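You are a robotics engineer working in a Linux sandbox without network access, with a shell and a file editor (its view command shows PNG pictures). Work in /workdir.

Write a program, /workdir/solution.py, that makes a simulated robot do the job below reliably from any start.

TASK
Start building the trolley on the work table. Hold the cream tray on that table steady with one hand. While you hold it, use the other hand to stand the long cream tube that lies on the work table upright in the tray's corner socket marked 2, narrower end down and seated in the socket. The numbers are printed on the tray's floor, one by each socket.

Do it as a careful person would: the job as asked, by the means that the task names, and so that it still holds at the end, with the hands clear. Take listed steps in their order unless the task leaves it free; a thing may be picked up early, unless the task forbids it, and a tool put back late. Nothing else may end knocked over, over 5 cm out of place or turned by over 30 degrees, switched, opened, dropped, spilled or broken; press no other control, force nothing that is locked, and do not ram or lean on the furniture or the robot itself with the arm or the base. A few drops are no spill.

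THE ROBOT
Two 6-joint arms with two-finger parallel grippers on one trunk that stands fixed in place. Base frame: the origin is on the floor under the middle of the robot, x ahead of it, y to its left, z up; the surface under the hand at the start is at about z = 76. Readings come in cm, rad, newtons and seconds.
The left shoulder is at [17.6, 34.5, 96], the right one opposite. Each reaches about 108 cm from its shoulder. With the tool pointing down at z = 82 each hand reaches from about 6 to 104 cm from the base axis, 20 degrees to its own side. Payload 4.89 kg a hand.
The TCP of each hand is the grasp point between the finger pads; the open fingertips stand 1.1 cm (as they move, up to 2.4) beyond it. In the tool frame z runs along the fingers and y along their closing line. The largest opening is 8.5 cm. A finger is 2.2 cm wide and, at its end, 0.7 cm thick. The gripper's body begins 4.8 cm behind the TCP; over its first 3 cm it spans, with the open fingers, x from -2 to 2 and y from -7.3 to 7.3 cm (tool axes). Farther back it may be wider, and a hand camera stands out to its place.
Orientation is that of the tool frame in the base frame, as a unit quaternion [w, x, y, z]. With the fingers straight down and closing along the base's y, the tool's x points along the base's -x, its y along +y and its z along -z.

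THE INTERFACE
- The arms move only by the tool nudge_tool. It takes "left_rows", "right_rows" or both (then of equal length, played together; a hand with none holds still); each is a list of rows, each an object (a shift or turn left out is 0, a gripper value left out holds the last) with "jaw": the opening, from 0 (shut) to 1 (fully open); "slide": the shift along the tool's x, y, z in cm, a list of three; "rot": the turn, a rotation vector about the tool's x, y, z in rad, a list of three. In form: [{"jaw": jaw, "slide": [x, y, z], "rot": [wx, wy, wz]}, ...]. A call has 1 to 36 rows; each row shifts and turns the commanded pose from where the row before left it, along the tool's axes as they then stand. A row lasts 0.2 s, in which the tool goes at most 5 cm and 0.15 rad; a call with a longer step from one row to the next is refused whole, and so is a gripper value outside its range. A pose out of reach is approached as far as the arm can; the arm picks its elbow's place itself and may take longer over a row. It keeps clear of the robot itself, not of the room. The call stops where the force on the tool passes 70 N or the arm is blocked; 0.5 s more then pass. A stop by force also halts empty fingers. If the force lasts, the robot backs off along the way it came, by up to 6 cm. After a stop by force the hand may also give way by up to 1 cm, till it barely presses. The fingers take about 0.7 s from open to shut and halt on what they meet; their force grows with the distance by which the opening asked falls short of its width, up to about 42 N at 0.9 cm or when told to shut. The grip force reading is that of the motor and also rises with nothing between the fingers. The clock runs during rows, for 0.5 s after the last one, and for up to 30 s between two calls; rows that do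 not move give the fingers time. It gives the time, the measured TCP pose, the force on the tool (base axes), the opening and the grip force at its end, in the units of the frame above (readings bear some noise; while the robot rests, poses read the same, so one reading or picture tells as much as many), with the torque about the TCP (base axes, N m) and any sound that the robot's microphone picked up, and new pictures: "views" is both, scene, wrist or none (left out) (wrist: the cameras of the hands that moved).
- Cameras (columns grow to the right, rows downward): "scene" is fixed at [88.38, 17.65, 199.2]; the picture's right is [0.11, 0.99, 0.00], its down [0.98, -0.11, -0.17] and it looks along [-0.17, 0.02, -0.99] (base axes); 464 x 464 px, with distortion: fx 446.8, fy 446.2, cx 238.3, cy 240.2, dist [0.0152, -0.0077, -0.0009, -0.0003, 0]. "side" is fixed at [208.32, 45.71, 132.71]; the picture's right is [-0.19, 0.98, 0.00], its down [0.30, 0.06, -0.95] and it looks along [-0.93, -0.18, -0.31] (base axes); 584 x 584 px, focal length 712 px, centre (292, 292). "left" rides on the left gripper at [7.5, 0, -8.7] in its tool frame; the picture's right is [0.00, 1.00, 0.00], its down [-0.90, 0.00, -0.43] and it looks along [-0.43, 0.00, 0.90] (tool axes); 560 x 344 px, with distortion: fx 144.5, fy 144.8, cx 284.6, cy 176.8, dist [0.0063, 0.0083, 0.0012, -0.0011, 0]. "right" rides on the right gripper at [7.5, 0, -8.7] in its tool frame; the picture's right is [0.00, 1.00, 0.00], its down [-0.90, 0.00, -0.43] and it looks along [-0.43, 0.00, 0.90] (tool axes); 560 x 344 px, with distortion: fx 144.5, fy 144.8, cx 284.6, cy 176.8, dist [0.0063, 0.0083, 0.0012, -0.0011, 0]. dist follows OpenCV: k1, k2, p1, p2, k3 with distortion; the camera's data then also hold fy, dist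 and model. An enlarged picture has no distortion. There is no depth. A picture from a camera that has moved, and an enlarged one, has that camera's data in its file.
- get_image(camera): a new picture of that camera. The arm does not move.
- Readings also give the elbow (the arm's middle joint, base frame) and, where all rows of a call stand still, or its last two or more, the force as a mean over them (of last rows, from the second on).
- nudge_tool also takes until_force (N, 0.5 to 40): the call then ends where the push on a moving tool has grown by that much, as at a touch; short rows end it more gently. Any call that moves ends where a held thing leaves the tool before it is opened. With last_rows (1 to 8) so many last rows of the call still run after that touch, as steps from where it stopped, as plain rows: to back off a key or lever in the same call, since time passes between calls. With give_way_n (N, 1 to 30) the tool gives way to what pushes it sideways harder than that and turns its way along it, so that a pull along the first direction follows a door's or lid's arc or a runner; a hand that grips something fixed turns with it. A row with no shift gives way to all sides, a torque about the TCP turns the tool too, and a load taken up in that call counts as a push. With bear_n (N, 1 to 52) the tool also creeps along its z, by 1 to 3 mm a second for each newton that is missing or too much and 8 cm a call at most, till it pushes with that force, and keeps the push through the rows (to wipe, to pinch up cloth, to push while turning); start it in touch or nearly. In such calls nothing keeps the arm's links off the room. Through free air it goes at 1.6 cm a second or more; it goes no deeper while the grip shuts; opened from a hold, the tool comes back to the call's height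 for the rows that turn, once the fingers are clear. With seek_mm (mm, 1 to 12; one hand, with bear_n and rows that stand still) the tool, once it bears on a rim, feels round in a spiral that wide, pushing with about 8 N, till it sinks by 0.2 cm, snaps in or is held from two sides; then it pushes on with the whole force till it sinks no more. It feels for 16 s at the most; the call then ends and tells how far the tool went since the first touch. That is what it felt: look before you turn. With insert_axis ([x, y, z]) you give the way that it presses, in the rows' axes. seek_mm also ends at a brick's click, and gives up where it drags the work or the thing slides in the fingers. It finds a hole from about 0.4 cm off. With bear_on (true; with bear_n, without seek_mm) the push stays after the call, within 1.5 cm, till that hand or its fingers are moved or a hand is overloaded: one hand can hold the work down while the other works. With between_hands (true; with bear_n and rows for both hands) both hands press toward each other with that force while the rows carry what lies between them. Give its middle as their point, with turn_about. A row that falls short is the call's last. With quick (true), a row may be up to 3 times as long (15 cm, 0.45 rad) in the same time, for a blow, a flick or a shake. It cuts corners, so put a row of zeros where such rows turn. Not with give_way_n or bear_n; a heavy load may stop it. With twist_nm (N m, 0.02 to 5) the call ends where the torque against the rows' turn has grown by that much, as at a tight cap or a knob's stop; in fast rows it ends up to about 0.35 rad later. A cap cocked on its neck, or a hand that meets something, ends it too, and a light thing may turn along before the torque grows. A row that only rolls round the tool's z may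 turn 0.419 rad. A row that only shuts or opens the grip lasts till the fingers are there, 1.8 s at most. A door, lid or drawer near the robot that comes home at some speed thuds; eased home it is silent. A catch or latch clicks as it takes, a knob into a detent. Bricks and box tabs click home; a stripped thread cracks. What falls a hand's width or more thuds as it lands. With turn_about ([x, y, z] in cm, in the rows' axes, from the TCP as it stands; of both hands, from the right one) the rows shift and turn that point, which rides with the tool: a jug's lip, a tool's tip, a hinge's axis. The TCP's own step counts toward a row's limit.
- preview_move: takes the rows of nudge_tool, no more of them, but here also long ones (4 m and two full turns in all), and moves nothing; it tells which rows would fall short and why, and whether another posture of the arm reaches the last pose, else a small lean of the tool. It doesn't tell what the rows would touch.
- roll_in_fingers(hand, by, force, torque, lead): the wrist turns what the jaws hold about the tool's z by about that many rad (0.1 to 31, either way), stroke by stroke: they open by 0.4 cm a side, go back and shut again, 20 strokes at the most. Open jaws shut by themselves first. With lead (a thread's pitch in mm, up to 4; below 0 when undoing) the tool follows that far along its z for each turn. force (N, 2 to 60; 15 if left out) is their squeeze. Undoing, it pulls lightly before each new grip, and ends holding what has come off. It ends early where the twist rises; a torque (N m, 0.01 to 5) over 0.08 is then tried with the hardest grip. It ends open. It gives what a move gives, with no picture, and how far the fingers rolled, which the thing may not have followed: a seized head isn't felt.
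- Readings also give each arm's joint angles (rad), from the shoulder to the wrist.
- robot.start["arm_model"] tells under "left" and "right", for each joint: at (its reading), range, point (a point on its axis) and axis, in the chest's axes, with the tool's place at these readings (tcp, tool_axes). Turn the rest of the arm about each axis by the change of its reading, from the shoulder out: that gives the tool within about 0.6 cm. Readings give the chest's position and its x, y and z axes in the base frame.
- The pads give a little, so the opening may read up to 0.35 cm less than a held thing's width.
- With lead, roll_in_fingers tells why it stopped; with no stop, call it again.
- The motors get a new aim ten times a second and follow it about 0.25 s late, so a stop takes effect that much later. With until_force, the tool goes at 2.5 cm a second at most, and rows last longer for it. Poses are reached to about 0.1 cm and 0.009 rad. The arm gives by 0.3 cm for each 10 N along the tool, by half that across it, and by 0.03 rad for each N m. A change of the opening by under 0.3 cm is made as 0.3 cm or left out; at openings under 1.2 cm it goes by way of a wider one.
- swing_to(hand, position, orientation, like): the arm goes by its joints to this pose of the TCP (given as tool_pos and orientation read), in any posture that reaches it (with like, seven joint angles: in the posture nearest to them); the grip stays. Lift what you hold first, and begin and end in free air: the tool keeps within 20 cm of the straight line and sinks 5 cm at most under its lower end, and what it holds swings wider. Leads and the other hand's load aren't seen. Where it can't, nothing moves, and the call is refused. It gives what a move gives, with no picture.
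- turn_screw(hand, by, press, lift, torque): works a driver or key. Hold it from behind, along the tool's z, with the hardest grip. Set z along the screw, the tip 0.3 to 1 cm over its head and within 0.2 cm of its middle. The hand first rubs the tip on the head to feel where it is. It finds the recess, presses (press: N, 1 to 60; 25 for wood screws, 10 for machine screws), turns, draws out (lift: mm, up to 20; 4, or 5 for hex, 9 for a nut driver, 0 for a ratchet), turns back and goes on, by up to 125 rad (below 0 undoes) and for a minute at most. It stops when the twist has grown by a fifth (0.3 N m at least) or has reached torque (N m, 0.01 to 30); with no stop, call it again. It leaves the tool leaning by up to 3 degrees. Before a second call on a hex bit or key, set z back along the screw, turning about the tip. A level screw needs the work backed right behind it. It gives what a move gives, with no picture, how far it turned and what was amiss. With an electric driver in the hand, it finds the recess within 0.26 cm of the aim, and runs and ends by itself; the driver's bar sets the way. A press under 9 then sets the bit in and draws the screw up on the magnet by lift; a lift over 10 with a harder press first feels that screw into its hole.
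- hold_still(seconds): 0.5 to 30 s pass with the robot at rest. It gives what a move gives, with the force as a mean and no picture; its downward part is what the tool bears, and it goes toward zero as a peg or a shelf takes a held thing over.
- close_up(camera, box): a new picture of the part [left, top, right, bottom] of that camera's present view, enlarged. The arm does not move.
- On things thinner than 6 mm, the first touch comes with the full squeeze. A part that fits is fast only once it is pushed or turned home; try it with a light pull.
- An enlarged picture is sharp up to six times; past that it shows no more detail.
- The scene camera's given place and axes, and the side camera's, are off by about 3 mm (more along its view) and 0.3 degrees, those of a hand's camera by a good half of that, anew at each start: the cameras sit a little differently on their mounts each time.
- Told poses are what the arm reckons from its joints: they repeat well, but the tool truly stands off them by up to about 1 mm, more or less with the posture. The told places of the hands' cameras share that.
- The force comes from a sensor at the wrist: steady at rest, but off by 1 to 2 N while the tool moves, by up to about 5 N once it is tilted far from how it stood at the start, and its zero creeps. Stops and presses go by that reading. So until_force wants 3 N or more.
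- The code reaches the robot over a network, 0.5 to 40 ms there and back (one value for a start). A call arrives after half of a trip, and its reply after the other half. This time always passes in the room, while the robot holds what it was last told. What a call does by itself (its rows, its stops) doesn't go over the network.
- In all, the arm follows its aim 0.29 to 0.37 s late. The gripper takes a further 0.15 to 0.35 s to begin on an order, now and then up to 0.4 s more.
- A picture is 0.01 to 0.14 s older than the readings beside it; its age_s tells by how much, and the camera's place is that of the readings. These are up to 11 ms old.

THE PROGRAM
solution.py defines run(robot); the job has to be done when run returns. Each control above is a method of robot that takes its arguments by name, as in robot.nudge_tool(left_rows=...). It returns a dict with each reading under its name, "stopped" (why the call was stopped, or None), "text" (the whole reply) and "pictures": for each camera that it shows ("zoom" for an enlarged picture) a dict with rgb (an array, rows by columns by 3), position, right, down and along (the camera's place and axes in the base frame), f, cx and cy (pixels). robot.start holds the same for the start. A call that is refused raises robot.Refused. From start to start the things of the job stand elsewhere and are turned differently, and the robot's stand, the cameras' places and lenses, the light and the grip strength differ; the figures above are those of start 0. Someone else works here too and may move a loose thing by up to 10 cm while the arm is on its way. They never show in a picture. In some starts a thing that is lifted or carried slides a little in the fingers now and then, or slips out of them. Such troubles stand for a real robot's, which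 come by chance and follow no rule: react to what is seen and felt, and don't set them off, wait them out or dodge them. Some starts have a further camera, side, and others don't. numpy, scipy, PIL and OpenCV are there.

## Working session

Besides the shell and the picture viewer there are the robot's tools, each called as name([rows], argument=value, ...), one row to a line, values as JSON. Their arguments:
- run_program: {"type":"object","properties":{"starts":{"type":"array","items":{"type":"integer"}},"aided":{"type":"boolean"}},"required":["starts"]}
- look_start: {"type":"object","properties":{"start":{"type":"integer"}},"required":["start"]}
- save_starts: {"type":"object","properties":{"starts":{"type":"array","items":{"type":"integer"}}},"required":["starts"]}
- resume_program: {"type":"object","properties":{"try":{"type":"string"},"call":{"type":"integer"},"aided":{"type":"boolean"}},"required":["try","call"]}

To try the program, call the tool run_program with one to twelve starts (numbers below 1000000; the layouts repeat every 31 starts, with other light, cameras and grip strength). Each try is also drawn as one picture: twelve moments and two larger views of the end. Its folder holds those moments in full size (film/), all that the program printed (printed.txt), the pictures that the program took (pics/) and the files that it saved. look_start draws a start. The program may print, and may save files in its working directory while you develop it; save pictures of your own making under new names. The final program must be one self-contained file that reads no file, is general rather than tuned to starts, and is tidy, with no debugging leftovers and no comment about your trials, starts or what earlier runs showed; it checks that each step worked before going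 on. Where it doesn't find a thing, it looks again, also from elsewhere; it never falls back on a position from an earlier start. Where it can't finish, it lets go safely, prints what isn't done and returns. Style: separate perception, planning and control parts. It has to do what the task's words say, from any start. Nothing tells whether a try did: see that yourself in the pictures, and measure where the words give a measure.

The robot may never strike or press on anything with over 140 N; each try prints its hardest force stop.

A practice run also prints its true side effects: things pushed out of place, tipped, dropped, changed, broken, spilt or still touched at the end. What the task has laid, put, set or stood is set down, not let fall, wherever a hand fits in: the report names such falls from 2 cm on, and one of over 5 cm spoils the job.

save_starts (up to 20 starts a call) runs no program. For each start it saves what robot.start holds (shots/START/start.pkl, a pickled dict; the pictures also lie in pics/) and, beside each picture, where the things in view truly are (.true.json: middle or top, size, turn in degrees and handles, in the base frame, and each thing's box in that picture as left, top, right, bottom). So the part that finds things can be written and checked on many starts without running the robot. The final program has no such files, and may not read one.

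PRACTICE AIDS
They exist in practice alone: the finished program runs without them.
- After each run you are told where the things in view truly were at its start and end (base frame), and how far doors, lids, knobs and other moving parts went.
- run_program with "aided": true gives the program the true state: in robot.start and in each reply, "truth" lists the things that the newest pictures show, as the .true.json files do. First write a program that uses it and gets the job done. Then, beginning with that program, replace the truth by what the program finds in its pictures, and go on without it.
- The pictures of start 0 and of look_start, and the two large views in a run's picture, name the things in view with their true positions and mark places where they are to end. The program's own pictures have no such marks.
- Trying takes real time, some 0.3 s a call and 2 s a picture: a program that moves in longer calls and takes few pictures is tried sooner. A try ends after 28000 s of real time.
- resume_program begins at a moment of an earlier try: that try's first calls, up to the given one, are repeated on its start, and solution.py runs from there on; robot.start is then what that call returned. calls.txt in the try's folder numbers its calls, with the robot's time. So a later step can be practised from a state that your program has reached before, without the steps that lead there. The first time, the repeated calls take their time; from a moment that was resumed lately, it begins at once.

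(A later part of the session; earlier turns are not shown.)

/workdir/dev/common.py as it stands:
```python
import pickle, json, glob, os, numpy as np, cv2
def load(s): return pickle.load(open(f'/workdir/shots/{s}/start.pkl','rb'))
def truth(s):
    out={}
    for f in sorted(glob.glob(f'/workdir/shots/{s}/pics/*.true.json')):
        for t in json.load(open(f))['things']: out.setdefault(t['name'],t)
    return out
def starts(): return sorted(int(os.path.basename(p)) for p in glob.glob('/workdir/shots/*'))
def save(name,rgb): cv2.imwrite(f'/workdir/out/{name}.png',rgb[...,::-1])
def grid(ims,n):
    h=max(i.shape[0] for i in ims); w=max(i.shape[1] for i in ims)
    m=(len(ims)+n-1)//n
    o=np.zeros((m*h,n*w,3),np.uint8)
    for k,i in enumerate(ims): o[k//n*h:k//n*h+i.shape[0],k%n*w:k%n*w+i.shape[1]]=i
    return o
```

View /workdir/out/z.png

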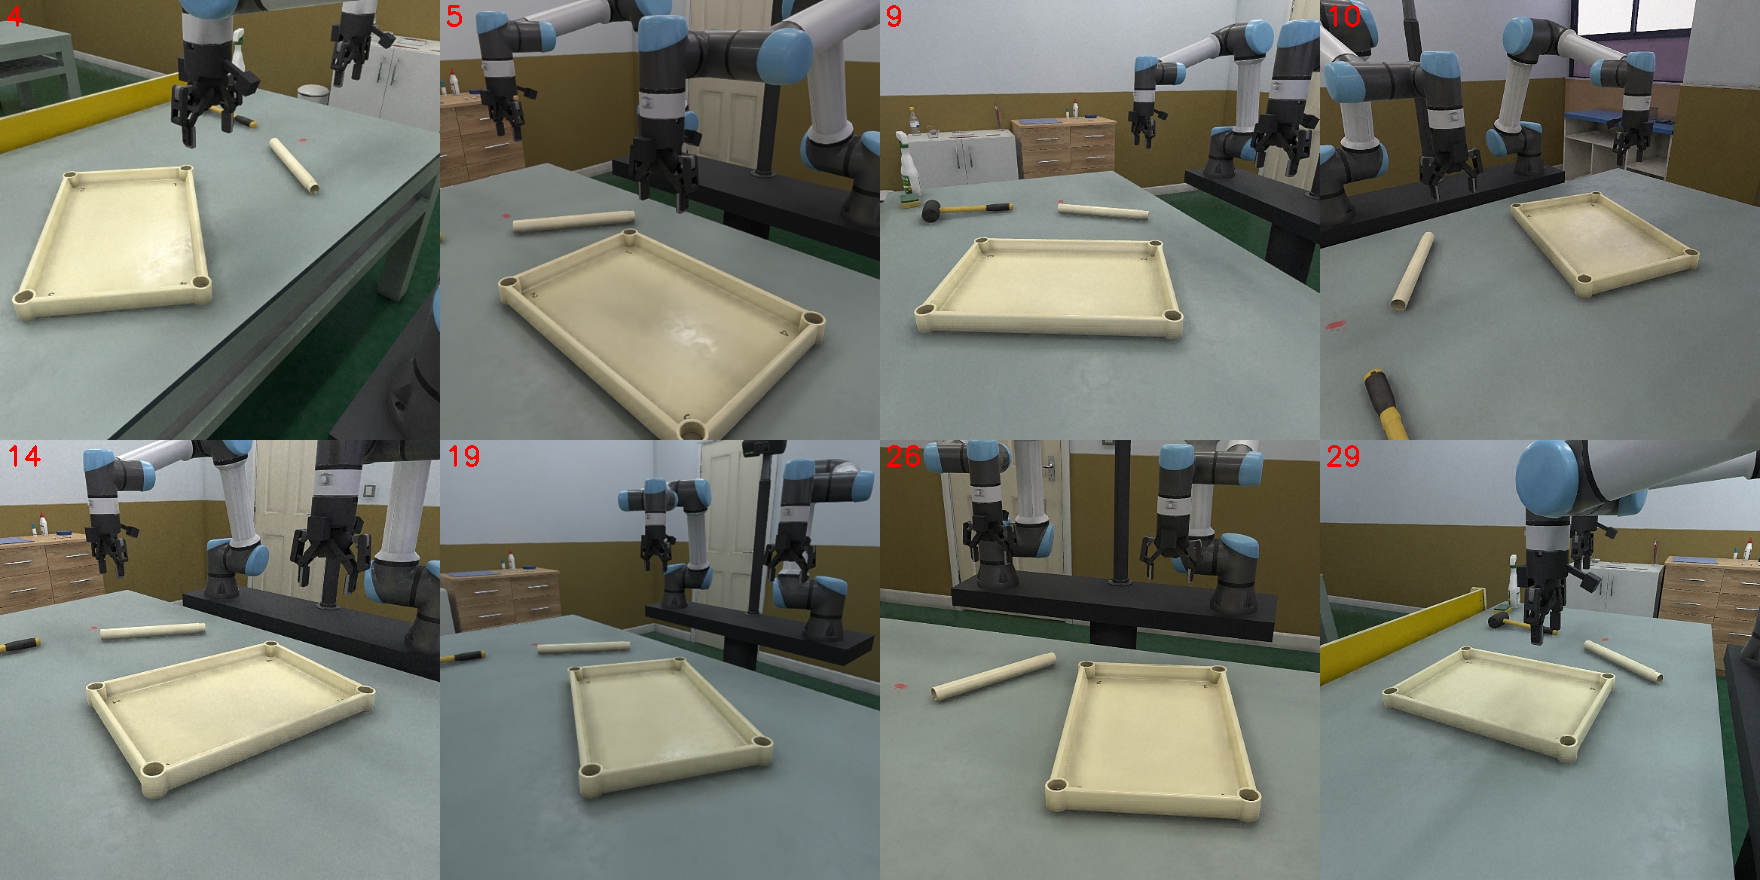

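```bash
cd /workdir/dev; cat > kin0.py <<'E'
import numpy as np
from scipy.spatial.transform import Rotation as Rot
UP=np.array([0,0,1.])
class Arm:
    def __init__(s,start,hand):
        m=start['arm_model'][hand]
        keep=[0,1,3,4,5,6]
        P=np.array(m['point'])[keep]+start['chest position']; A=np.array(m['axis'])[keep]
        tcp=np.array(m['tcp'])+start['chest position']
        s.side=np.sign(A[0,2]); s.base=P[0]; n=A[1]
        s.upper=np.linalg.norm(np.cross(P[2]-P[1],n)); s.fore=np.linalg.norm(np.cross(P[3]-P[2],n))
        s.off=(P[4]-P[0])@n
        s.link=abs((P[5]-P[4])@A[4]); s.hand=abs((tcp-P[4])@A[5])
        s.range=np.array(m['range'])[keep]
    def fk(s,q):
        az=s.side*q[0]; r=np.array([np.cos(az),np.sin(az),0]); n=np.cross(UP,r)
        e=s.base+s.upper*(np.sin(q[1])*r+np.cos(q[1])*UP)
        w1=e+s.fore*(np.sin(q[1]+q[2])*r+np.cos(q[1]+q[2])*UP)
        t=q[1]+q[2]-q[3]
        a=np.cos(t)*r-np.sin(t)*UP; b=np.cross(a,n)
        z=-np.sin(q[4])*b+s.side*np.cos(q[4])*n
        c=np.cross(z,a)
        x=-np.cos(q[5])*a-s.side*np.sin(q[5])*c
        R=np.column_stack([x,np.cross(z,x),z])
        return w1+s.off*n+s.link*a+s.hand*z,R
    def ik(s,p,R,flip=1):
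        z=R[:,2]; w=p-s.hand*z-s.base
        rho=np.hypot(w[0],w[1])
        if rho<abs(s.off)+5: return None
        az=np.arctan2(w[1],w[0])-np.arcsin(s.off/rho)
        r=np.array([np.cos(az),np.sin(az),0]); n=np.cross(UP,r)
        a=np.cross(z,n); k=np.linalg.norm(a); a=flip*a/k
        v=w-s.link*a; u,h=v@r,v[2]; d=np.hypot(u,h)
        c=(d*d-s.upper**2-s.fore**2)/(2*s.upper*s.fore)
        if abs(c)>1: return None
        q2=np.arccos(c); q1=np.arctan2(u,h)-np.arctan2(s.fore*np.sin(q2),s.upper+s.fore*c)
        t=np.arctan2(-a[2],a@r); q3=(q1+q2-t+1.3)%(2*np.pi)-1.3
        q4=np.arctan2(flip*k,s.side*z@n)
        q5=np.arctan2(-s.side*R[:,0]@np.cross(z,a),-R[:,0]@a)
        return np.array([s.side*az,q1,q2,q3,q4,q5])
    def spare(s,q): return s.upper+s.fore-np.sqrt(s.upper**2+s.fore**2+2*s.upper*s.fore*np.cos(q[2]))
if __name__=='__main__':
    from common import *
    for st in (0,5):
        d=load(st)
        for h in ('left','right'):
            A=Arm(d,h); print(vars(A)); q=np.array(d[h+'_joint angles'])[[0,1,3,4,5,6]]
            p,R=A.fk(q); print(p,d[h+'_tool_pos'],R.round(3)); print(A.ik(p,R),q)
            # against the screw model
            m=d['arm_model'][h]; rng=np.random.default_rng(0)
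            for k in range(3):
                dq=rng.uniform(-.7,.7,7); dq[2]=0
                P=np.array(m['tcp']); RR=np.array(m['tool_axes']).T
                for j in range(6,-1,-1):
                    T=Rot.from_rotvec(np.array(m['axis'][j])*dq[j]).as_matrix(); c=np.array(m['point'][j]); P=c+T@(P-c); RR=T@RR
                qq=(np.array(m['at'])+dq)[[0,1,3,4,5,6]]
                p,R=A.fk(qq); print((p-P-[0,0,96]).round(2),np.abs(R-RR).max().round(3),np.abs(A.ik(p,R)-qq).max().round(4))
E
python3 kin0.py
```

```text
{'side': np.float64(-1.0), 'base': array([ 6.01, 42.01, 96.  ]), 'upper': np.float64(42.50140959349584), 'fore': np.float64(39.201508575983475), 'off': np.float64(-13.392683), 'link': np.float64(9.995907000000003), 'hand': np.float64(24.21251400000001), 'range': array([[-2.96706,  2.96706],
       [-1.65806,  1.95477],
       [ 0.03491,  2.86234],
       [-1.15192,  4.76475],
       [-2.96706,  2.96706],
       [-3.05433,  3.05433]])}
[ 37.2641181   65.29841096 104.35069225] [37.23, 65.3, 104.36] [[-1.  0. -0.]
 [-0.  1.  0.]
 [ 0.  0. -1.]]
[-0.991 -0.279  2.063  1.784  1.571 -0.991] [-0.991 -0.279  2.063  1.784  1.571 -0.991]Traceback (most recent call last):
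  File "/workdir/dev/kin0.py", line 57, in <module>
    p,R=A.fk(qq); print((p-P-[0,0,96]).round(2),np.abs(R-RR).max().round(3),np.abs(A.ik(p,R)-qq).max().round(4))
                                                                                   ~~~~~~~~~^~~
TypeError: unsupported operand type(s) for -: 'NoneType' and 'float'
```

```bash
cd /workdir/dev; sed -i 's/np.abs(A.ik(p,R)-qq).max().round(4))/None if A.ik(p,R) is None else np.abs(A.ik(p,R)-qq).max().round(4))/' kin0.py; python3 kin0.py | grep -v "^ \|^{"
```

```text
[ 37.2641181   65.29841096 104.35069225] [37.23, 65.3, 104.36] [[-1.  0. -0.]
[-0.991 -0.279  2.063  1.784  1.571 -0.991] [-0.991 -0.279  2.063  1.784  1.571 -0.991]
[ 0.01  0.01 -0.01] 0.0 None
[0.01 0.01 0.01] 0.0 0.0
[ 0.    0.01 -0.  ] 0.0 0.0
[ 54.44636975 -13.39257773 108.49051734] [54.41, -13.42, 108.43] [[-1.    -0.     0.002]
[0.293 0.136 1.574 1.712 1.571 0.293] [0.293 0.136 1.574 1.712 1.571 0.293]
[ 0.01  0.01 -0.  ] 0.0 0.0
[0.01 0.01 0.01] 0.0 0.0
[0.01 0.   0.  ] 0.0 0.0
[71.50008639 24.59331335 99.50402483] [71.54, 24.49, 99.59] [[-1.    -0.002 -0.002]
[0.061 0.456 1.384 1.838 1.571 0.063] [0.061 0.456 1.384 1.838 1.571 0.063]
[-0.03  0.02  0.01] 0.0 0.0
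[-0.01  0.01 -0.01] 0.0 0.0
[-0.01  0.01  0.  ] 0.0 0.0
[ 68.91795089 -34.97500945 101.94347977] [68.97, -35.0, 101.94] [[-1.     0.     0.002]
[-0.101  0.335  1.494  1.831  1.574 -0.101] [-0.101  0.335  1.494  1.831  1.574 -0.101]
[-0.03  0.01 -0.01] 0.0 0.0
[-0.02  0.    0.01] 0.0 0.0
[-0.03  0.    0.  ] 0.0 0.0
```

```bash
cd /workdir/dev; cat > feas.py <<'E'
from kin0 import *
from common import *
def frame(tipdir,approach_perp,alpha):
    # tipdir = cos a x + sin a z ; approach_perp = -sin a x + cos a z
    x=np.cos(alpha)*tipdir-np.sin(alpha)*approach_perp; z=np.sin(alpha)*tipdir+np.cos(alpha)*approach_perp
    return np.column_stack([x,np.cross(z,x),z])
def spare(A,p,R):
    q=A.ik(p,R)
    if q is None: 
        return -9
    return A.spare(q)
d=load(0); arms={h:Arm(d,h) for h in('left','right')}
al=np.radians(25); L=15
for s in range(31):
    t=truth(s); so=np.array(t['base tray socket number 2']['top']); tr=t['base tray']; tu=t['trolley post']
    c=np.array(tu['centre']); y=np.radians(tu['yaw']-90); tip=np.array([np.cos(y),np.sin(y),0])
    line=f'{s:2d} '
    for h,o in(('right','left'),('left','right')):
        A=arms[h]
        ins=max(min(spare(A,so+[0,0,L+dz],frame(-UP,np.array([np.cos(a),np.sin(a),0]),al)) for dz in(0,4)) for a in np.radians(range(0,360,3)))
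        pk=spare(A,c+tip*(17-L),frame(tip,-UP,al))
        B=arms[o]; yw=np.radians(tr['yaw']); ex=np.array([np.cos(yw),np.sin(yw),0]); ey=np.cross(UP,ex); C=np.array([*tr['centre'][:2],79.])
        best=(-9,0)
        for nn,tt,hn,ht in((ex,ey,17.4,25),(-ex,ey,17.4,25),(ey,ex,25.9,16.5),(-ey,ex,25.9,16.5)):
            for u in np.linspace(-ht+5.5,ht-5.5,15):
                p=C+nn*hn+tt*u
                if np.linalg.norm((p-so)[:2])<18: continue
                for b in np.radians(range(-50,51,10)):
                    v=spare(B,p,frame(tt,-UP,b))
                    if v>best[0]: best=(v,np.degrees(b))
        line+=f'| {h:5s} d={np.linalg.norm((so-A.base)[:2]):5.1f} ins {ins:5.1f} pick {pk:5.1f} hold by other {best[0]:5.1f} @{best[1]:3.0f} '
    print(line)
E
python3 feas.py
```

```text
 0 | right d=113.7 ins  -9.0 pick  17.5 hold by other  27.5 @ 50 | left  d=105.6 ins   3.4 pick  -9.0 hold by other  12.5 @ 50 
 1 | right d=115.4 ins  -9.0 pick  12.7 hold by other  50.8 @ 50 | left  d=101.2 ins   7.8 pick  -9.0 hold by other  18.4 @ 50 
 2 | right d=121.8 ins  -9.0 pick   9.0 hold by other  43.7 @-50 | left  d= 67.5 ins  42.5 pick  -9.0 hold by other  27.3 @-50 
 3 | right d=129.7 ins  -9.0 pick  11.2 hold by other  40.1 @-50 | left  d= 77.9 ins  31.7 pick  -9.0 hold by other  19.8 @-50 
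 4 | right d=131.1 ins  -9.0 pick  17.5 hold by other  58.6 @-50 | left  d=103.7 ins   5.3 pick  -9.0 hold by other   3.2 @ 50 
 5 | right d= 94.8 ins  14.3 pick  28.6 hold by other  48.0 @ 50 | left  d= 95.2 ins  14.0 pick   1.0 hold by other  33.6 @ 50 
 6 | right d=124.2 ins  -9.0 pick  12.7 hold by other  57.0 @-50 | left  d=103.1 ins   5.9 pick  -9.0 hold by other  10.3 @ 50 
 7 | right d=105.2 ins   3.7 pick  11.2 hold by other  33.8 @ 50 | left  d= 57.3 ins  53.5 pick  -9.0 hold by other  -9.0 @  0 
 8 | right d=139.4 ins  -9.0 pick   7.8 hold by other  56.1 @-50 | left  d= 90.3 ins  18.9 pick  -9.0 hold by other  19.2 @-50 
 9 | right d= 88.3 ins  21.0 pick  13.9 hold by other  21.3 @-40 | left  d= 72.0 ins  37.7 pick  -9.0 hold by other   2.8 @ 50 
10 | right d=114.3 ins  -9.0 pick  40.5 hold by other  62.3 @-50 | left  d= 90.2 ins  19.0 pick  -9.0 hold by other  40.1 @ 50 
11 | right d= 94.4 ins  14.7 pick  12.7 hold by other  47.1 @ 50 | left  d= 83.1 ins  26.3 pick  -9.0 hold by other   5.8 @ 50 
12 | right d= 75.0 ins  34.6 pick  12.7 hold by other  60.7 @ 40 | left  d= 62.6 ins  47.7 pick  -9.0 hold by other  18.0 @-50 
13 | right d=100.4 ins   8.6 pick  17.5 hold by other  49.9 @ 50 | left  d= 44.7 ins  68.2 pick  -9.0 hold by other  26.0 @-50 
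14 | right d=113.0 ins  -9.0 pick  40.5 hold by other  64.1 @-50 | left  d= 89.1 ins  20.2 pick  -9.0 hold by other  42.8 @ 50 
15 | right d=111.9 ins  -9.0 pick  40.5 hold by other  67.9 @-40 | left  d= 79.4 ins  30.1 pick  -9.0 hold by other  48.9 @ 50 
16 | right d=101.4 ins   7.6 pick  38.3 hold by other  57.8 @ 50 | left  d= 95.3 ins  13.8 pick   7.5 hold by other  31.5 @ 50 
17 | right d=125.5 ins  -9.0 pick  11.2 hold by other  54.3 @ 50 | left  d=100.2 ins   8.8 pick  -9.0 hold by other   9.0 @ 50 
18 | right d=132.5 ins  -9.0 pick   9.0 hold by other  50.8 @-50 | left  d= 99.9 ins   9.1 pick  -9.0 hold by other  28.1 @-50 
19 | right d=139.3 ins  -9.0 pick   7.8 hold by other  37.4 @-50 | left  d= 89.0 ins  20.3 pick  -9.0 hold by other  11.1 @-50 
20 | right d= 89.9 ins  19.3 pick   7.8 hold by other  46.3 @ 50 | left  d= 88.3 ins  20.9 pick  -9.0 hold by other  17.9 @ 50 
21 | right d=114.7 ins  -9.0 pick  40.5 hold by other  54.6 @-50 | left  d= 98.2 ins  10.9 pick  -9.0 hold by other  44.5 @ 50 
22 | right d=134.6 ins  -9.0 pick  12.7 hold by other  46.0 @-50 | left  d= 85.4 ins  23.9 pick  -9.0 hold by other  17.2 @-50 
23 | right d=105.5 ins   3.4 pick  13.9 hold by other  41.1 @ 50 | left  d=104.0 ins   4.9 pick  -9.0 hold by other  24.5 @ 50 
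24 | right d=115.0 ins  -9.0 pick  12.7 hold by other  46.8 @ 50 | left  d=106.2 ins   2.7 pick  -9.0 hold by other  19.0 @ 50 
25 | right d=119.3 ins  -9.0 pick  40.5 hold by other  66.4 @-50 | left  d= 80.8 ins  28.7 pick  -9.0 hold by other  41.2 @-50 
26 | right d= 77.6 ins  32.0 pick  16.0 hold by other  52.9 @ 50 | left  d= 64.5 ins  45.7 pick   0.5 hold by other  15.3 @-50 
27 | right d=105.6 ins   3.3 pick   7.8 hold by other  35.0 @ 50 | left  d= 58.5 ins  52.1 pick  -9.0 hold by other  11.6 @-50 
28 | right d= 85.6 ins  23.7 pick  12.7 hold by other  46.2 @ 50 | left  d= 84.4 ins  25.0 pick  -9.0 hold by other  12.8 @ 50 
29 | right d=113.6 ins  -9.0 pick  40.5 hold by other  52.6 @-50 | left  d= 96.9 ins  12.2 pick  -9.0 hold by other  47.0 @ 50 
30 | right d=129.9 ins  -9.0 pick  13.9 hold by other  49.3 @-50 | left  d= 85.9 ins  23.4 pick  -9.0 hold by other  21.4 @-50 
```

```bash
mkdir -p /workdir/dev/parts; cd /workdir/dev/parts; cat > 00_head.py <<'E'
"""Stand the trolley's tube in socket 2 of its tray while the other hand holds the tray.

The file has five parts: geometry, perception, planning, control and the job itself.
Lengths are in cm, angles in rad, forces in N, and places in the robot's base frame.
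"""
import itertools
from dataclasses import dataclass, replace

import cv2
import numpy as np
from scipy import ndimage
from scipy.optimize import least_squares
from scipy.spatial.transform import Rotation

HANDS = ("left", "right")
UP = np.array([0.0, 0.0, 1.0])
WANTED_SOCKET = 2

TABLE_Z = 76.0
TUBE_LENGTH = 34.0
TUBE_RADIUS = 1.75
SPIGOT_LENGTH = 2.0
SPIGOT_RADIUS = 1.55
SOCKET_GRID = (16.5, 25.0)      # half distances between the sockets
SOCKET_RADIUS = 2.1
BORE_RADIUS = 1.6
RIM_Z = TABLE_Z + 4.5
WALL_MIDDLE = 0.9               # how far a wall's middle stands outside the socket grid
FULL_OPENING = 8.5


class Trouble(Exception):
    """A step did not work; the message says what was seen or felt."""


E
cat > 10_geometry.py <<'E'
# ======================================================================================
# Geometry
# ======================================================================================

def unit(vector):
    return vector / np.linalg.norm(vector)


def level(angle):
    """The horizontal unit vector with this azimuth."""
    return np.array([np.cos(angle), np.sin(angle), 0.0])


def azimuth(vector):
    return float(np.arctan2(vector[1], vector[0]))


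def angle_between(a, b):
    return float(np.arccos(np.clip(unit(a) @ unit(b), -1.0, 1.0)))


def turn_matrix(rotation_vector):
    return Rotation.from_rotvec(rotation_vector).as_matrix()


def turn_onto(a, b):
    """The least rotation that takes the direction a to the direction b."""
    axis = np.cross(a, b)
    size = np.linalg.norm(axis)
    return np.eye(3) if size < 1e-9 else turn_matrix(axis / size * angle_between(a, b))


def segment_distances(a0, a1, b0, b1):
    """The distance of every segment a0-a1 from every segment b0-b1."""
    u, v = (a1 - a0)[:, None], (b1 - b0)[None]
    w = a0[:, None] - b0[None]
    uu, vv, uv = (u * u).sum(-1) + 1e-9, (v * v).sum(-1) + 1e-9, (u * v).sum(-1)
    uw, vw = (u * w).sum(-1), (v * w).sum(-1)
    s = np.clip((uv * vw - vv * uw) / (uu * vv - uv * uv + 1e-9), 0, 1)
    t = np.clip((uv * s + vw) / vv, 0, 1)
    s = np.clip((uv * t - uw) / uu, 0, 1)
    return np.linalg.norm(w + s[..., None] * u - t[..., None] * v, axis=-1)


def capsule_gap(first, second):
    """The least gap between two sets of capsules, each a row of end, end, radius."""
    distances = segment_distances(first[:, :3], first[:, 3:6], second[:, :3], second[:, 3:6])
    return float((distances - first[:, 6, None] - second[None, :, 6]).min())


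def capsule(a, b, radius):
    return np.concatenate([a, b, [radius]])


@dataclass(frozen=True, eq=False)
class Pose:
    """A place and a rotation matrix whose columns are the tool's axes."""
    place: np.ndarray
    axes: np.ndarray

    def shifted(self, shift):
        return Pose(self.place + shift, self.axes)

    def turned(self, turn, about):
        return Pose(about + turn @ (self.place - about), turn @ self.axes)

    def step_to(self, other):
        """The shift and the rotation vector, both in this pose's axes, that lead to other."""
        return (self.axes.T @ (other.place - self.place),
                Rotation.from_matrix(self.axes.T @ other.axes).as_rotvec())

    def line_to(self, other, stride):
        """Poses along the straight line to other, no more than stride apart."""
        shift, turn = self.step_to(other)
        count = int(max(np.linalg.norm(shift) / stride, np.linalg.norm(turn) / 0.08)) + 1
        return [Pose(self.place + self.axes @ shift * k, self.axes @ turn_matrix(turn * k))
                for k in np.arange(1, count + 1) / count]


@dataclass(frozen=True, eq=False)
class Tube:
    """The middle of the tube's narrow end, and the direction in which that end points."""
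    tip: np.ndarray
    heading: np.ndarray

    def at(self, distance):
        """The point on the axis at this distance from the tip."""
        return self.tip - distance * self.heading

    @property
    def middle(self):
        return self.at(TUBE_LENGTH / 2)

    def flipped(self):
        return Tube(self.at(TUBE_LENGTH), -self.heading)

    def seen_from(self, pose):
        return Tube(pose.axes.T @ (self.tip - pose.place), pose.axes.T @ self.heading)

    def carried_by(self, pose):
        return Tube(pose.place + pose.axes @ self.tip, pose.axes @ self.heading)

    def distance_to(self, other):
        """How far the end that differs most lies from the other tube's."""
        return max(np.linalg.norm(self.at(d) - other.at(d)) for d in (0, TUBE_LENGTH))

    def body(self):
        return capsule(self.at(1.0), self.at(TUBE_LENGTH - 1.0), TUBE_RADIUS)[None]


def lying_tube(middle, angle):
    heading = level(angle)
    centre = np.array([middle[0], middle[1], TABLE_Z + TUBE_RADIUS])
    return Tube(centre + heading * TUBE_LENGTH / 2, heading)


@dataclass(frozen=True, eq=False)
class Tray:
    """The tray's middle at rim height, its turn, and which corner is the wanted socket."""
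    middle: np.ndarray
    yaw: float
    wanted: int = 0

    CORNER_SIGNS = np.array([[1, -1], [1, 1], [-1, 1], [-1, -1]])

    @property
    def axes(self):
        return np.column_stack([level(self.yaw), level(self.yaw + np.pi / 2), UP])

    def outward(self, local):
        """Base-frame places of points given in the tray's own axes, from the rim down."""
        return self.middle + np.asarray(local, float) @ self.axes.T

    @property
    def corners(self):
        return self.outward(np.c_[self.CORNER_SIGNS * SOCKET_GRID, np.zeros(4)])

    @property
    def socket(self):
        return self.corners[self.wanted]

    def moved(self, shift, turn=0.0):
        return replace(self, middle=self.middle + [shift[0], shift[1], 0.0], yaw=self.yaw + turn)

    def distance_to(self, other):
        return float(np.linalg.norm(self.corners - other.corners, axis=1).max())

    def distance_outside(self, points):
        """How far points lie outside the tray's outline, seen from above; negative inside."""
        excess = np.abs(((points - self.middle) @ self.axes)[..., :2]) - SOCKET_GRID
        outside = np.linalg.norm(np.maximum(excess, 0), axis=-1)
        return outside + np.minimum(excess.max(-1), 0) - SOCKET_RADIUS

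    def walls(self):
        """The four walls as capsules that reach up to the rim."""
        ends = self.outward(np.c_[self.CORNER_SIGNS * np.add(SOCKET_GRID, 0.4), [-1.7] * 4])
        return np.array([capsule(ends[k - 1], ends[k], 1.7) for k in range(4)])


E
cat > 30_planning.py <<'E'
# ======================================================================================
# Planning
# ======================================================================================

REAL_JOINTS = [0, 1, 3, 4, 5, 6]
CAMERA_IN_TOOL = np.array([7.5, 0.0, -8.7])
GRIP_LEAN = np.radians(30)      # the fingers lean toward the tip, so the hand's camera sees it
GRIP_FROM_TIP = 12.0
GRIP_ABOVE_AXIS = 1.0
LOOK_HEIGHT = 9.0
HOVER = 1.5                     # the tip's height over the rim while it is being aligned
TRUNK_POLE = capsule([-2.0, 0.0, 80.0], [-2.0, 0.0, 175.0], 6.0)[None]


def other_hand(hand):
    return HANDS[1 - HANDS.index(hand)]


class Arm:
    """Closed-form kinematics of one arm, elbow up, and a capsule model of its links."""

    def __init__(self, start, hand):
        model = start["arm_model"][hand]
        points = np.array(model["point"])[REAL_JOINTS] + start["chest position"]
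        axes = np.array(model["axis"])[REAL_JOINTS]
        tcp = np.array(model["tcp"]) + start["chest position"]
        self.side = np.sign(axes[0, 2])
        self.base = points[0]
        self.upper = np.linalg.norm(np.cross(points[2] - points[1], axes[1]))
        self.fore = np.linalg.norm(np.cross(points[3] - points[2], axes[1]))
        self.offset = (points[4] - points[0]) @ axes[1]
        self.wrist = abs((points[5] - points[4]) @ axes[4])
        self.hand = abs((tcp - points[4]) @ axes[5])
        self.limits = np.array(model["range"])[REAL_JOINTS] + [0.1, -0.1]
        self.limits[2, 0] = 0.22
        self.limits[4] = (0.45, np.pi - 0.45)

    def _chain(self, q):
        out = level(self.side * q[0])
        across = level(self.side * q[0] + np.pi / 2)
        elbow = self.base + self.upper * (np.sin(q[1]) * out + np.cos(q[1]) * UP)
        bend = q[1] + q[2]
        wrist = elbow + self.fore * (np.sin(bend) * out + np.cos(bend) * UP)
        pitch = bend - q[3]
        link = np.cos(pitch) * out - np.sin(pitch) * UP
        normal = np.sin(pitch) * out + np.cos(pitch) * UP
        z = -np.sin(q[4]) * normal + self.side * np.cos(q[4]) * across
        beside = -np.sin(q[4]) * across - self.side * np.cos(q[4]) * normal
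        x = -np.cos(q[5]) * link - self.side * np.sin(q[5]) * beside
        y = self.side * np.sin(q[5]) * link - np.cos(q[5]) * beside
        place = wrist + self.offset * across + self.wrist * link + self.hand * z
        return Pose(place, np.column_stack([x, y, z])), elbow, wrist, across, link

    def pose(self, q):
        return self._chain(q)[0]

    def joints(self, pose):
        """The joint angles for a pose, or None where it is out of reach."""
        x, z = pose.axes[:, 0], pose.axes[:, 2]
        centre = pose.place - self.hand * z - self.base
        radius = np.hypot(centre[0], centre[1])
        if radius < abs(self.offset) + 8:
            return None
        swing = azimuth(centre) - np.arcsin(self.offset / radius)
        out, across = level(swing), level(swing + np.pi / 2)
        size = np.hypot(z @ out, z[2])
        if size < 0.2:
            return None
        link = (z @ out * UP - z[2] * out) / size
        wrist = centre - self.wrist * link
        forward, height = wrist @ out, wrist[2]
        cosine = ((forward ** 2 + height ** 2 - self.upper ** 2 - self.fore ** 2)
                  / (2 * self.upper * self.fore))
        if abs(cosine) > 1:
            return None
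        elbow = np.arccos(cosine)
        shoulder = (np.arctan2(forward, height)
                    - np.arctan2(self.fore * np.sin(elbow), self.upper + self.fore * cosine))
        pitch = shoulder + elbow - np.arctan2(-link[2], link @ out)
        beside = (z @ across * z - across) / size
        q = np.array([self.side * swing, shoulder, elbow, (pitch + 1.3) % (2 * np.pi) - 1.3,
                      np.arctan2(size, self.side * z @ across),
                      np.arctan2(-self.side * x @ beside, -x @ link)])
        return q if np.all((q >= self.limits[:, 0]) & (q <= self.limits[:, 1])) else None

    def strain(self, q):
        """A cost that grows as the arm is stretched or its joints near their ends."""
        span = np.sqrt(self.upper ** 2 + self.fore ** 2 + 2 * self.upper * self.fore * np.cos(q[2]))
        spare = self.upper + self.fore - span
        return (4 / (spare + 0.5) + 0.6 * (q[4] - np.pi / 2) ** 2 + 0.03 * abs(q[5])
                + 3 * max(0, abs(q[5]) - 2.6) + 3 * max(0, q[2] - 2.4))

    def body(self, q):
        """Capsules from the shoulder out; the last three are the camera and the fingers."""
        pose, elbow, wrist, across, link = self._chain(q)
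        inward = self.side * across
        x, y, z = pose.axes.T
        tcp, bend = pose.place, wrist + self.offset * across
        camera = tcp + pose.axes @ CAMERA_IN_TOOL
        return np.array([
            capsule(self.base, self.base + 15 * inward, 7.0),
            capsule(self.base + 13.8 * inward, elbow + 13.8 * inward, 6.0),
            capsule(elbow, elbow + 16 * inward, 6.5),
            capsule(elbow, wrist, 5.0),
            capsule(wrist - 2 * inward, bend, 4.5),
            capsule(bend - 2 * link, bend + self.wrist * link, 4.5),
            capsule(tcp - (self.hand + 2) * z, tcp - 10 * z, 4.3),
            capsule(tcp - 6 * z - 5 * y, tcp - 6 * z + 5 * y, 2.4),
            capsule(camera - y, camera + y, 2.6),
            capsule(tcp - 4 * z - 5.5 * y, tcp + 0.6 * z - 4.6 * y, 1.1),
            capsule(tcp - 4 * z + 5.5 * y, tcp + 0.6 * z + 4.6 * y, 1.1)])

    @property
    def park(self):
        """A posture beside the work, out of the other arm's way and the cameras' view."""
        return np.array([-0.85, -0.25, 1.95, 1.70, np.pi / 2, -0.3])


def lowest(capsules):
    return float((np.minimum(capsules[:, 2], capsules[:, 5]) - capsules[:, 6]).min())


def leaning_axes(along, approach, lean):
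    """Tool axes with the camera toward along and the fingers leaning that way from approach."""
    x = np.cos(lean) * along - np.sin(lean) * approach
    z = np.sin(lean) * along + np.cos(lean) * approach
    return np.column_stack([x, np.cross(z, x), z])


@dataclass(frozen=True, eq=False)
class Grip:
    """A way to take the tube: where along it, how far leaning, the camera to which end."""
    from_tip: float
    lean: float
    camera_to: int = 1

    def pose(self, tube, approach=-UP):
        approach = unit(approach - (approach @ tube.heading) * tube.heading)
        return Pose(tube.at(self.from_tip) - GRIP_ABOVE_AXIS * approach,
                    leaning_axes(self.camera_to * tube.heading, approach, self.lean))

    @property
    def held(self):
        """The tube in the tool's frame."""
        tube = lying_tube(np.zeros(3), 0.0)
        return tube.seen_from(self.pose(tube))


STANDING_GRIP = Grip(GRIP_FROM_TIP, GRIP_LEAN)


@dataclass(frozen=True, eq=False)
class Hold:
    """A way to hold the tray, in the tray's own axes."""
    local: Pose

    def pose(self, tray):
        return Pose(tray.outward(self.local.place), tray.axes @ self.local.axes)


@dataclass(frozen=True, eq=False)
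class Roles:
    """Which hand stands the tube and from which side, and how the other holds the tray."""
    stander: str
    facing: float
    hold: Hold
    cost: float

    @property
    def holder(self):
        return other_hand(self.stander)


def standing_pose(held, tip, facing):
    """The tool pose that has the held tube upright with its tip at this place."""
    axes = leaning_axes(-UP, level(facing), GRIP_LEAN)
    axes = turn_onto(axes @ held.heading, -UP) @ axes
    return Pose(tip - axes @ held.tip, axes)


def wall_holds():
    """Candidate grips on the tray's walls, each with a cost for how much the hand leans."""
    for axis, sign in itertools.product((0, 1), (1, -1)):
        normal, along = sign * np.eye(3)[axis], np.eye(3)[1 - axis]
        span = SOCKET_GRID[1 - axis] - 6.0
        for offset, camera_to, lean, tilt in itertools.product(
                np.linspace(-span, span, 7), (1, -1), (-15, 0, 15, 25, 35, 45, 52), (0, 6, 12)):
            place = normal * (SOCKET_GRID[axis] + WALL_MIDDLE) + along * offset - 0.7 * UP
            approach = -np.cos(np.radians(tilt)) * UP - np.sin(np.radians(tilt)) * normal
            axes = leaning_axes(camera_to * along, approach, np.radians(lean))
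            yield Hold(Pose(place, axes)), abs(lean) / 60 + tilt / 3


class Planner:
    """Chooses grips, places and collision-free routes for the two arms."""

    def __init__(self, start):
        self.arms = {hand: Arm(start, hand) for hand in HANDS}
        self.random = np.random.default_rng(0)

    def reach(self, hand, poses):
        """Joint angles for poses that follow one another closely, or None if one fails."""
        chain = []
        for pose in poses:
            q = self.arms[hand].joints(pose)
            if q is None or (chain and abs(q[5] - chain[-1][5]) > 2.0):
                return None
            chain.append(q)
        return chain

    def _strain(self, hand, chain):
        return max(self.arms[hand].strain(q) for q in chain)

    def standing_chain(self, hand, socket, facing):
        """Joint angles with the tube seated, hovering, and let go of."""
        seated = standing_pose(STANDING_GRIP.held, socket - SPIGOT_LENGTH * UP, facing)
        return self.reach(hand, [seated, seated.shifted(7 * UP),
                                 seated.shifted(3 * UP - 9 * level(facing))])

    def roles(self, tray, stander):
        """The best way for this hand to stand the tube while the other holds, or None."""
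        holder = other_hand(stander)
        arm, holder_arm = self.arms[stander], self.arms[holder]
        stands = []
        for facing in azimuth(tray.socket - arm.base) + np.radians(np.arange(-70, 71, 7)):
            chain = self.standing_chain(stander, tray.socket, facing)
            if chain:
                body = np.vstack([arm.body(q) for q in chain]
                                 + [Tube(tray.socket + 3 * UP, -UP).body()])
                stands.append((self._strain(stander, chain), facing, body))
        if not stands:
            return None
        holds = []
        for hold, cost in wall_holds():
            pose = hold.pose(tray)
            chain = self.reach(holder, [pose, pose.shifted(LOOK_HEIGHT * UP)])
            if chain and np.linalg.norm(pose.place - tray.socket) > 15:
                holds.append((cost + self._strain(holder, chain), hold, chain))
        best = None
        for hold_cost, hold, chain in sorted(holds, key=lambda entry: entry[0]):
            if best and hold_cost + min(entry[0] for entry in stands) >= best.cost:
                break
            bodies = [holder_arm.body(q) for q in chain]
            if lowest(bodies[0][:-2]) < RIM_Z - 0.3:
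                continue
            for stand_cost, facing, body in stands:
                if best and hold_cost + stand_cost >= best.cost:
                    continue
                gap = capsule_gap(np.vstack(bodies), body)
                cost = hold_cost + stand_cost + 0.25 * max(0, 12 - gap)
                if gap > 3 and (best is None or cost < best.cost):
                    best = Roles(stander, facing, hold, cost)
        return best

    def grip_cost(self, hand, grip, tube, tray):
        """The cost of taking or laying the tube with this grip, or None if it can't be done."""
        pose = grip.pose(tube)
        chain = self.reach(hand, [pose, pose.shifted(LOOK_HEIGHT * UP)])
        if chain is None:
            return None
        body = self.arms[hand].body(chain[0])
        if lowest(body[:-2]) < RIM_Z - 1.0 or capsule_gap(body[4:], tray.walls()) < 0.5:
            return None
        return self._strain(hand, chain)

    def relay(self, tube, tray, stander, is_free):
        """A hand, grip and free place to lay the tube so that stander can take it, or None."""
        movers = []
        for hand, from_tip, lean, camera_to in itertools.product(
                HANDS, (17.0, 13.0, 21.0), np.radians([0, 15, 30, 42]), (1, -1)):
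            grip = Grip(from_tip, lean, camera_to)
            cost = self.grip_cost(hand, grip, tube, tray)
            if cost is not None:
                movers.append((cost + lean + abs(from_tip - 17.0) / 8, hand, grip))
        movers.sort(key=lambda entry: entry[0])
        places = []
        for dx, dy in itertools.product(np.arange(-45, 46, 5.0), repeat=2):
            for angle in np.radians(np.arange(0, 360, 15)):
                laid = lying_tube(tube.middle + [dx, dy, 0], angle)
                cost = (self.grip_cost(stander, STANDING_GRIP, laid, tray)
                        if is_free(laid) else None)
                if cost is not None:
                    places.append((cost + 0.025 * np.hypot(dx, dy)
                                   + 0.15 * angle_between(laid.heading, tube.heading), laid))
        best, best_cost = None, np.inf
        for place_cost, laid in sorted(places, key=lambda entry: entry[0]):
            for take_cost, hand, grip in movers:
                if place_cost + take_cost >= best_cost:
                    break
                lay_cost = self.grip_cost(hand, grip, laid, tray)
                if lay_cost is not None and place_cost + take_cost + lay_cost < best_cost:
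                    best, best_cost = (hand, grip, laid), place_cost + take_cost + lay_cost
        return best

    def _margin(self, hand, q, obstacles, held, floor):
        """By how much a posture keeps the wanted distances from everything."""
        arm = self.arms[hand]
        body = arm.body(q)
        margins = [lowest(body[2:]) - floor, capsule_gap(body[2:], obstacles) - 2.5,
                   capsule_gap(body[6:], body[[0, 1, 3]]) - 1.0]
        if held is not None:
            load = held.carried_by(arm.pose(q)).body()
            margins += [lowest(load) - floor, capsule_gap(load, np.vstack([obstacles, body[:4]])) - 2.5]
        return min(margins)

    def route(self, hand, start, goal, obstacles, held=None, floor=RIM_Z + 2.0):
        """Joint waypoints from start to goal that keep above floor and clear of obstacles."""
        arm = self.arms[hand]
        obstacles = np.vstack([obstacles, TRUNK_POLE])
        least = min(0.0, *(self._margin(hand, q, obstacles, held, floor) for q in (start, goal)))

        def is_clear(points):
            for a, b in zip(points, points[1:]):
                count = int(np.abs((b - a) * [3, 3, 2, 1.3, 1.3, 0.7]).sum() / 0.15) + 2
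                if any(self._margin(hand, q, obstacles, held, floor) < least - 0.3
                       for q in np.linspace(a, b, count)):
                    return False
            return True

        def raised(q, height):
            lifted = arm.joints(arm.pose(q).shifted(height * UP))
            return lifted if lifted is not None else q - [0, height / 90, 0, 0, 0, 0]

        def candidates():
            yield [start, goal]
            for height in (4, 8, 14, 22):
                yield [start, raised((start + goal) / 2, height), goal]
                yield [start, raised(start, height), raised(goal, height), goal]
            for spread in np.linspace(0.15, 0.8, 300):
                vias = [start + (goal - start) * k + self.random.normal(0, spread, 6) * [1, 0.6, 0.8, 0.6, 0.4, 0.6]
                        for k in np.sort(self.random.random(self.random.integers(1, 3)))]
                yield [start, *(np.clip(q, *arm.limits.T) for q in vias), goal]

        for points in candidates():
            if is_clear(points):
                return points
        raise Trouble(f"no clear route for the {hand} arm")

    def poses_along(self, hand, waypoints, stride, twist):
        """Tool poses along joint waypoints, starting and ending gently."""
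        arm = self.arms[hand]
        poses = []
        for a, b in zip(waypoints, waypoints[1:]):
            shares = np.linspace(0, 1, 31)
            samples = [arm.pose(a + (b - a) * share) for share in shares]
            steps = [before.step_to(after) for before, after in zip(samples, samples[1:])]
            rows = np.r_[0, np.cumsum([max(np.linalg.norm(shift) / stride, np.linalg.norm(turn) / twist, 1e-6)
                                       for shift, turn in steps])]
            count = int(rows[-1]) + 3
            speeds = np.minimum(1.0, np.minimum(np.arange(count) + 1, count - np.arange(count)) / 2.5)
            poses += [arm.pose(a + (b - a) * share) for share in
                      np.interp(np.cumsum(speeds) / speeds.sum() * rows[-1], rows, shares)]
        return poses


E
cd ..; cat > build.py <<'E'
import sys,glob
def source(skip=(),extra=''):
    return ''.join(open(f).read() for f in sorted(glob.glob('/workdir/dev/parts/*.py')) if not any(k in f for k in skip))+extra
def module(skip=()):
    import types
    src=source(skip); open('/workdir/dev/_built.py','w').write(src)
    import importlib,_built; importlib.reload(_built); return _built
if __name__=='__main__':
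    extra=''.join('\n\n'+open(f).read() for f in sys.argv[1:])
    open('/workdir/solution.py','w').write(source(extra=extra))
E
cat > t_plan.py <<'E'
import build,time; from common import *
S=build.module(); globals().update({k:v for k,v in vars(S).items() if not k.startswith('_')})
def true_things(t):
    tr=t['base tray']; tu=t['trolley post']
    return Tray(np.array([*tr['centre'][:2],RIM_Z]),np.radians(tr['yaw']),0), lying_tube(tu['centre'],np.radians(tu['yaw']-90))
if __name__=='__main__':
  for s in range(31):
    d=load(s); P=Planner(d); tray,tube=true_things(truth(s))
    if s==0:
        for h in HANDS:
            A=P.arms[h]; print(A.pose(A.park))
            for k in range(200):
                q=np.random.uniform(A.limits[:,0],A.limits[:,1]); p=A.pose(q); assert abs(np.linalg.det(p.axes)-1)<1e-6
            q=np.array([.3,.2,1.5,1.2,1.1,.7]); print(A.joints(A.pose(q)))
            q=np.array(d[h+'_joint angles'])[REAL_JOINTS]; print(A.pose(q))
    t0=time.time(); line=f'{s:2d}'
    for h in HANDS:
        r=P.roles(tray,h); g=P.grip_cost(h,STANDING_GRIP,tube,tray)
        line+=f' | {h} pick {g if g is None else round(g,2)} '
        if r:
            hp=r.hold.pose(tray); line+=f'cost {r.cost:.2f} facing {np.degrees(r.facing):.0f} hold {hp.place[:2].round()} z {r.hold.local.axes[:,2].round(2)}'
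            if g is None:
                free=lambda t: tray.distance_outside(np.array([t.at(k) for k in np.linspace(0,34,8)])).min()>9 and min(t.tip[0],t.at(34)[0])>tube.middle[0]-18
                rl=P.relay(tube,tray,h,free)
                line+=' relay '+(f'{rl[0]} {rl[1].from_tip} {rl[1].lean:.2f} {rl[1].camera_to} d={(rl[2].middle-tube.middle)[:2].round()} {np.degrees(azimuth(rl[2].heading)):.0f}' if rl else 'none')
    print(line,f'{time.time()-t0:.1f}s')
E
python3 t_plan.py
```

```text
Pose(place=array([ 41.38574059,  61.98690063, 107.91673115]), axes=array([[-8.52524522e-01, -5.22687229e-01,  4.60026572e-17],
       [-5.22687229e-01,  8.52524522e-01, -4.04123124e-17],
       [-1.80953938e-17, -5.84974887e-17, -1.00000000e+00]]))
[0.3 0.2 1.5 1.2 1.1 0.7]
Pose(place=array([ 37.2641181 ,  65.29841096, 104.35069225]), axes=array([[-9.99999985e-01,  9.50619633e-09, -1.70387758e-04],
       [-9.50619633e-09,  9.99999994e-01,  1.11583090e-04],
       [ 1.70387758e-04,  1.11583090e-04, -9.99999979e-01]]))
Pose(place=array([ 41.38845159, -61.968126  , 107.93013397]), axes=array([[-8.52524522e-01,  5.22687229e-01,  4.60026572e-17],
       [ 5.22687229e-01,  8.52524522e-01,  4.04123124e-17],
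       [-1.80953938e-17,  5.84974887e-17, -1.00000000e+00]]))
[0.3 0.2 1.5 1.2 1.1 0.7]
Pose(place=array([ 54.44636975, -13.39257773, 108.49051734]), axes=array([[-9.99998052e-01, -1.73932087e-07,  1.97358815e-03],
       [ 5.81278223e-07,  9.99999927e-01,  3.82657935e-04],
       [-1.97358807e-03,  3.82658337e-04, -9.99997979e-01]]))
 0 | left pick None cost 5.00 facing -45 hold [80. 13.] z [ 0.57  0.   -0.82] relay right 17.0 0.00 1 d=[-10.  10.] 105 | right pick 0.33  0.8s
 1 | left pick None cost 1.44 facing -42 hold [70. 12.] z [ 0.  0. -1.] relay right 17.0 0.00 1 d=[-10.  -0.] -75 | right pick 0.42  0.7s
 2 | left pick None cost 0.40 facing 31 hold [62. 11.] z [ 0.  0. -1.] relay right 17.0 0.00 1 d=[-15.   0.] -90 | right pick 0.55  0.7s
 3 | left pick None cost 0.70 facing 23 hold [68. 14.] z [ 0.  0. -1.] relay right 17.0 0.00 -1 d=[0. 0.] 15 | right pick 0.48  0.7s
 4 | left pick None cost 4.10 facing -2 hold [93. 17.] z [ 0.79  0.   -0.62] relay right 17.0 0.00 1 d=[-10.  10.] 105 | right pick 0.33  0.8s
 5 | left pick None cost 1.07 facing -69 hold [64. -0.] z [ 0.  0. -1.] relay right 17.0 0.00 1 d=[-5.  5.] 135 | right pick 0.22 cost 0.40 facing 19 hold [59. 45.] z [ 0.  0. -1.] 0.9s
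 6 | left pick None cost 2.71 facing -15 hold [88. 10.] z [ 0.57  0.   -0.82] relay right 17.0 0.00 1 d=[-5. -0.] -75 | right pick 0.42  0.7s
 7 | left pick None  | right pick 0.48 cost 1.53 facing 57 hold [79. 68.] z [ 0.  0. -1.] 0.2s
 8 | left pick None cost 0.73 facing 23 hold [64. 17.] z [-0. -0. -1.] relay right 17.0 0.00 1 d=[-10.  -0.] -75 | right pick 0.64  0.7s
 9 | left pick None cost 8.20 facing -50 hold [90.  7.] z [-0.2   0.26 -0.94] relay right 17.0 0.00 1 d=[-10.   5.] -75 | right pick 0.38 cost 0.49 facing 34 hold [83. 41.] z [ 0.  0. -1.] 0.8s
10 | left pick None cost 0.41 facing -8 hold [50.  7.] z [ 0.  0. -1.] relay right 17.0 0.00 1 d=[-5. 15.] 135 | right pick 0.15  0.8s
11 | left pick None cost 9.42 facing -91 hold [64. 31.] z [ 0.26  0.2  -0.94] relay right 17.0 0.00 1 d=[-5. -0.] -75 | right pick 0.42 cost 0.39 facing 28 hold [65. 41.] z [ 0.  0. -1.] 1.1s
12 | left pick None  | right pick 0.42 cost 0.21 facing 37 hold [51. 43.] z [ 0.  0. -1.] 0.7s
13 | left pick None cost 0.94 facing -62 hold [65.  7.] z [ 0.  0. -1.] relay right 17.0 0.00 -1 d=[0. 0.] 0 | right pick 0.33 cost 2.14 facing 64 hold [75. 58.] z [ 0.  0. -1.] 1.2s
14 | left pick None cost 0.37 facing -2 hold [49.  5.] z [ 0.  0. -1.] relay right 17.0 0.00 1 d=[-5. 15.] 135 | right pick 0.15  0.8s
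15 | left pick None cost 0.26 facing 3 hold [48. -4.] z [ 0.  0. -1.] relay right 17.0 0.00 1 d=[0. 0.] -105 | right pick 0.15  0.8s
16 | left pick 0.58 cost 0.83 facing -50 hold [60.  5.] z [ 0.  0. -1.] | right pick 0.19 cost 0.56 facing 22 hold [56. 50.] z [-0. -0. -1.] 0.3s
17 | left pick None cost 4.70 facing -26 hold [74. 21.] z [ 0.09  0.42 -0.9 ] relay right 17.0 0.00 1 d=[-10.  10.] 105 | right pick 0.48  0.7s
18 | left pick None cost 0.69 facing 9 hold [61. 10.] z [-0. -0. -1.] relay right 17.0 0.00 1 d=[-15.  -5.] -90 | right pick 0.55  0.6s
19 | left pick None cost 1.83 facing 24 hold [70. 30.] z [-0.   -0.57 -0.82] relay right 17.0 0.00 1 d=[-10.   5.] -75 | right pick 0.64  0.6s
20 | left pick None cost 3.60 facing -97 hold [63. 18.] z [ 0.  0. -1.] relay right 17.0 0.00 1 d=[-10.  -0.] -75 | right pick 0.64 cost 0.35 facing 22 hold [62. 28.] z [ 0.  0. -1.] 1.0s
21 | left pick None cost 0.49 facing -5 hold [51. -2.] z [ 0.  0. -1.] relay right 17.0 0.00 1 d=[-5. 15.] 135 | right pick 0.15  0.7s
22 | left pick None cost 0.79 facing 22 hold [64. 19.] z [ 0.  0. -1.] relay right 17.0 0.00 1 d=[-5. -0.] -75 | right pick 0.42  0.7s
23 | left pick None cost 2.28 facing -51 hold [75. -0.] z [ 0.26  0.   -0.97] relay right 17.0 0.00 1 d=[-15.  -5.] -90 | right pick 0.38 cost 1.10 facing 25 hold [66. 44.] z [ 0.  0. -1.] 0.8s
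24 | left pick None cost 2.28 facing -38 hold [82.  2.] z [ 0.26  0.   -0.97] relay right 17.0 0.00 1 d=[-10.  -0.] -75 | right pick 0.42  0.6s
25 | left pick None cost 0.30 facing 10 hold [58. -2.] z [ 0.  0. -1.] relay right 17.0 0.00 1 d=[-5. 15.] 135 | right pick 0.15  0.8s
26 | left pick None  | right pick 0.37 cost 0.24 facing 36 hold [61. 45.] z [ 0.  0. -1.] 0.6s
27 | left pick None cost 2.52 facing 39 hold [82.  6.] z [-0.   -0.26 -0.97] relay right 17.0 0.00 1 d=[-10.   5.] -75 | right pick 0.64 cost 2.39 facing 70 hold [88. 58.] z [ 0.  0. -1.] 0.9s
28 | left pick None cost 7.79 facing -99 hold [63. 22.] z [ 0.26  0.2  -0.94] relay right 17.0 0.00 1 d=[-5. -0.] -75 | right pick 0.42 cost 0.31 facing 23 hold [64. 32.] z [ 0.  0. -1.] 1.3s
29 | left pick None cost 0.44 facing -5 hold [ 56. -12.] z [ 0.  0. -1.] relay right 17.0 0.00 1 d=[-10.  10.] 105 | right pick 0.15  0.7s
30 | left pick None cost 0.53 facing 17 hold [62. 14.] z [ 0.  0. -1.] relay right 17.0 0.00 1 d=[-10.   0.] -75 | right pick 0.38  0.7s
```

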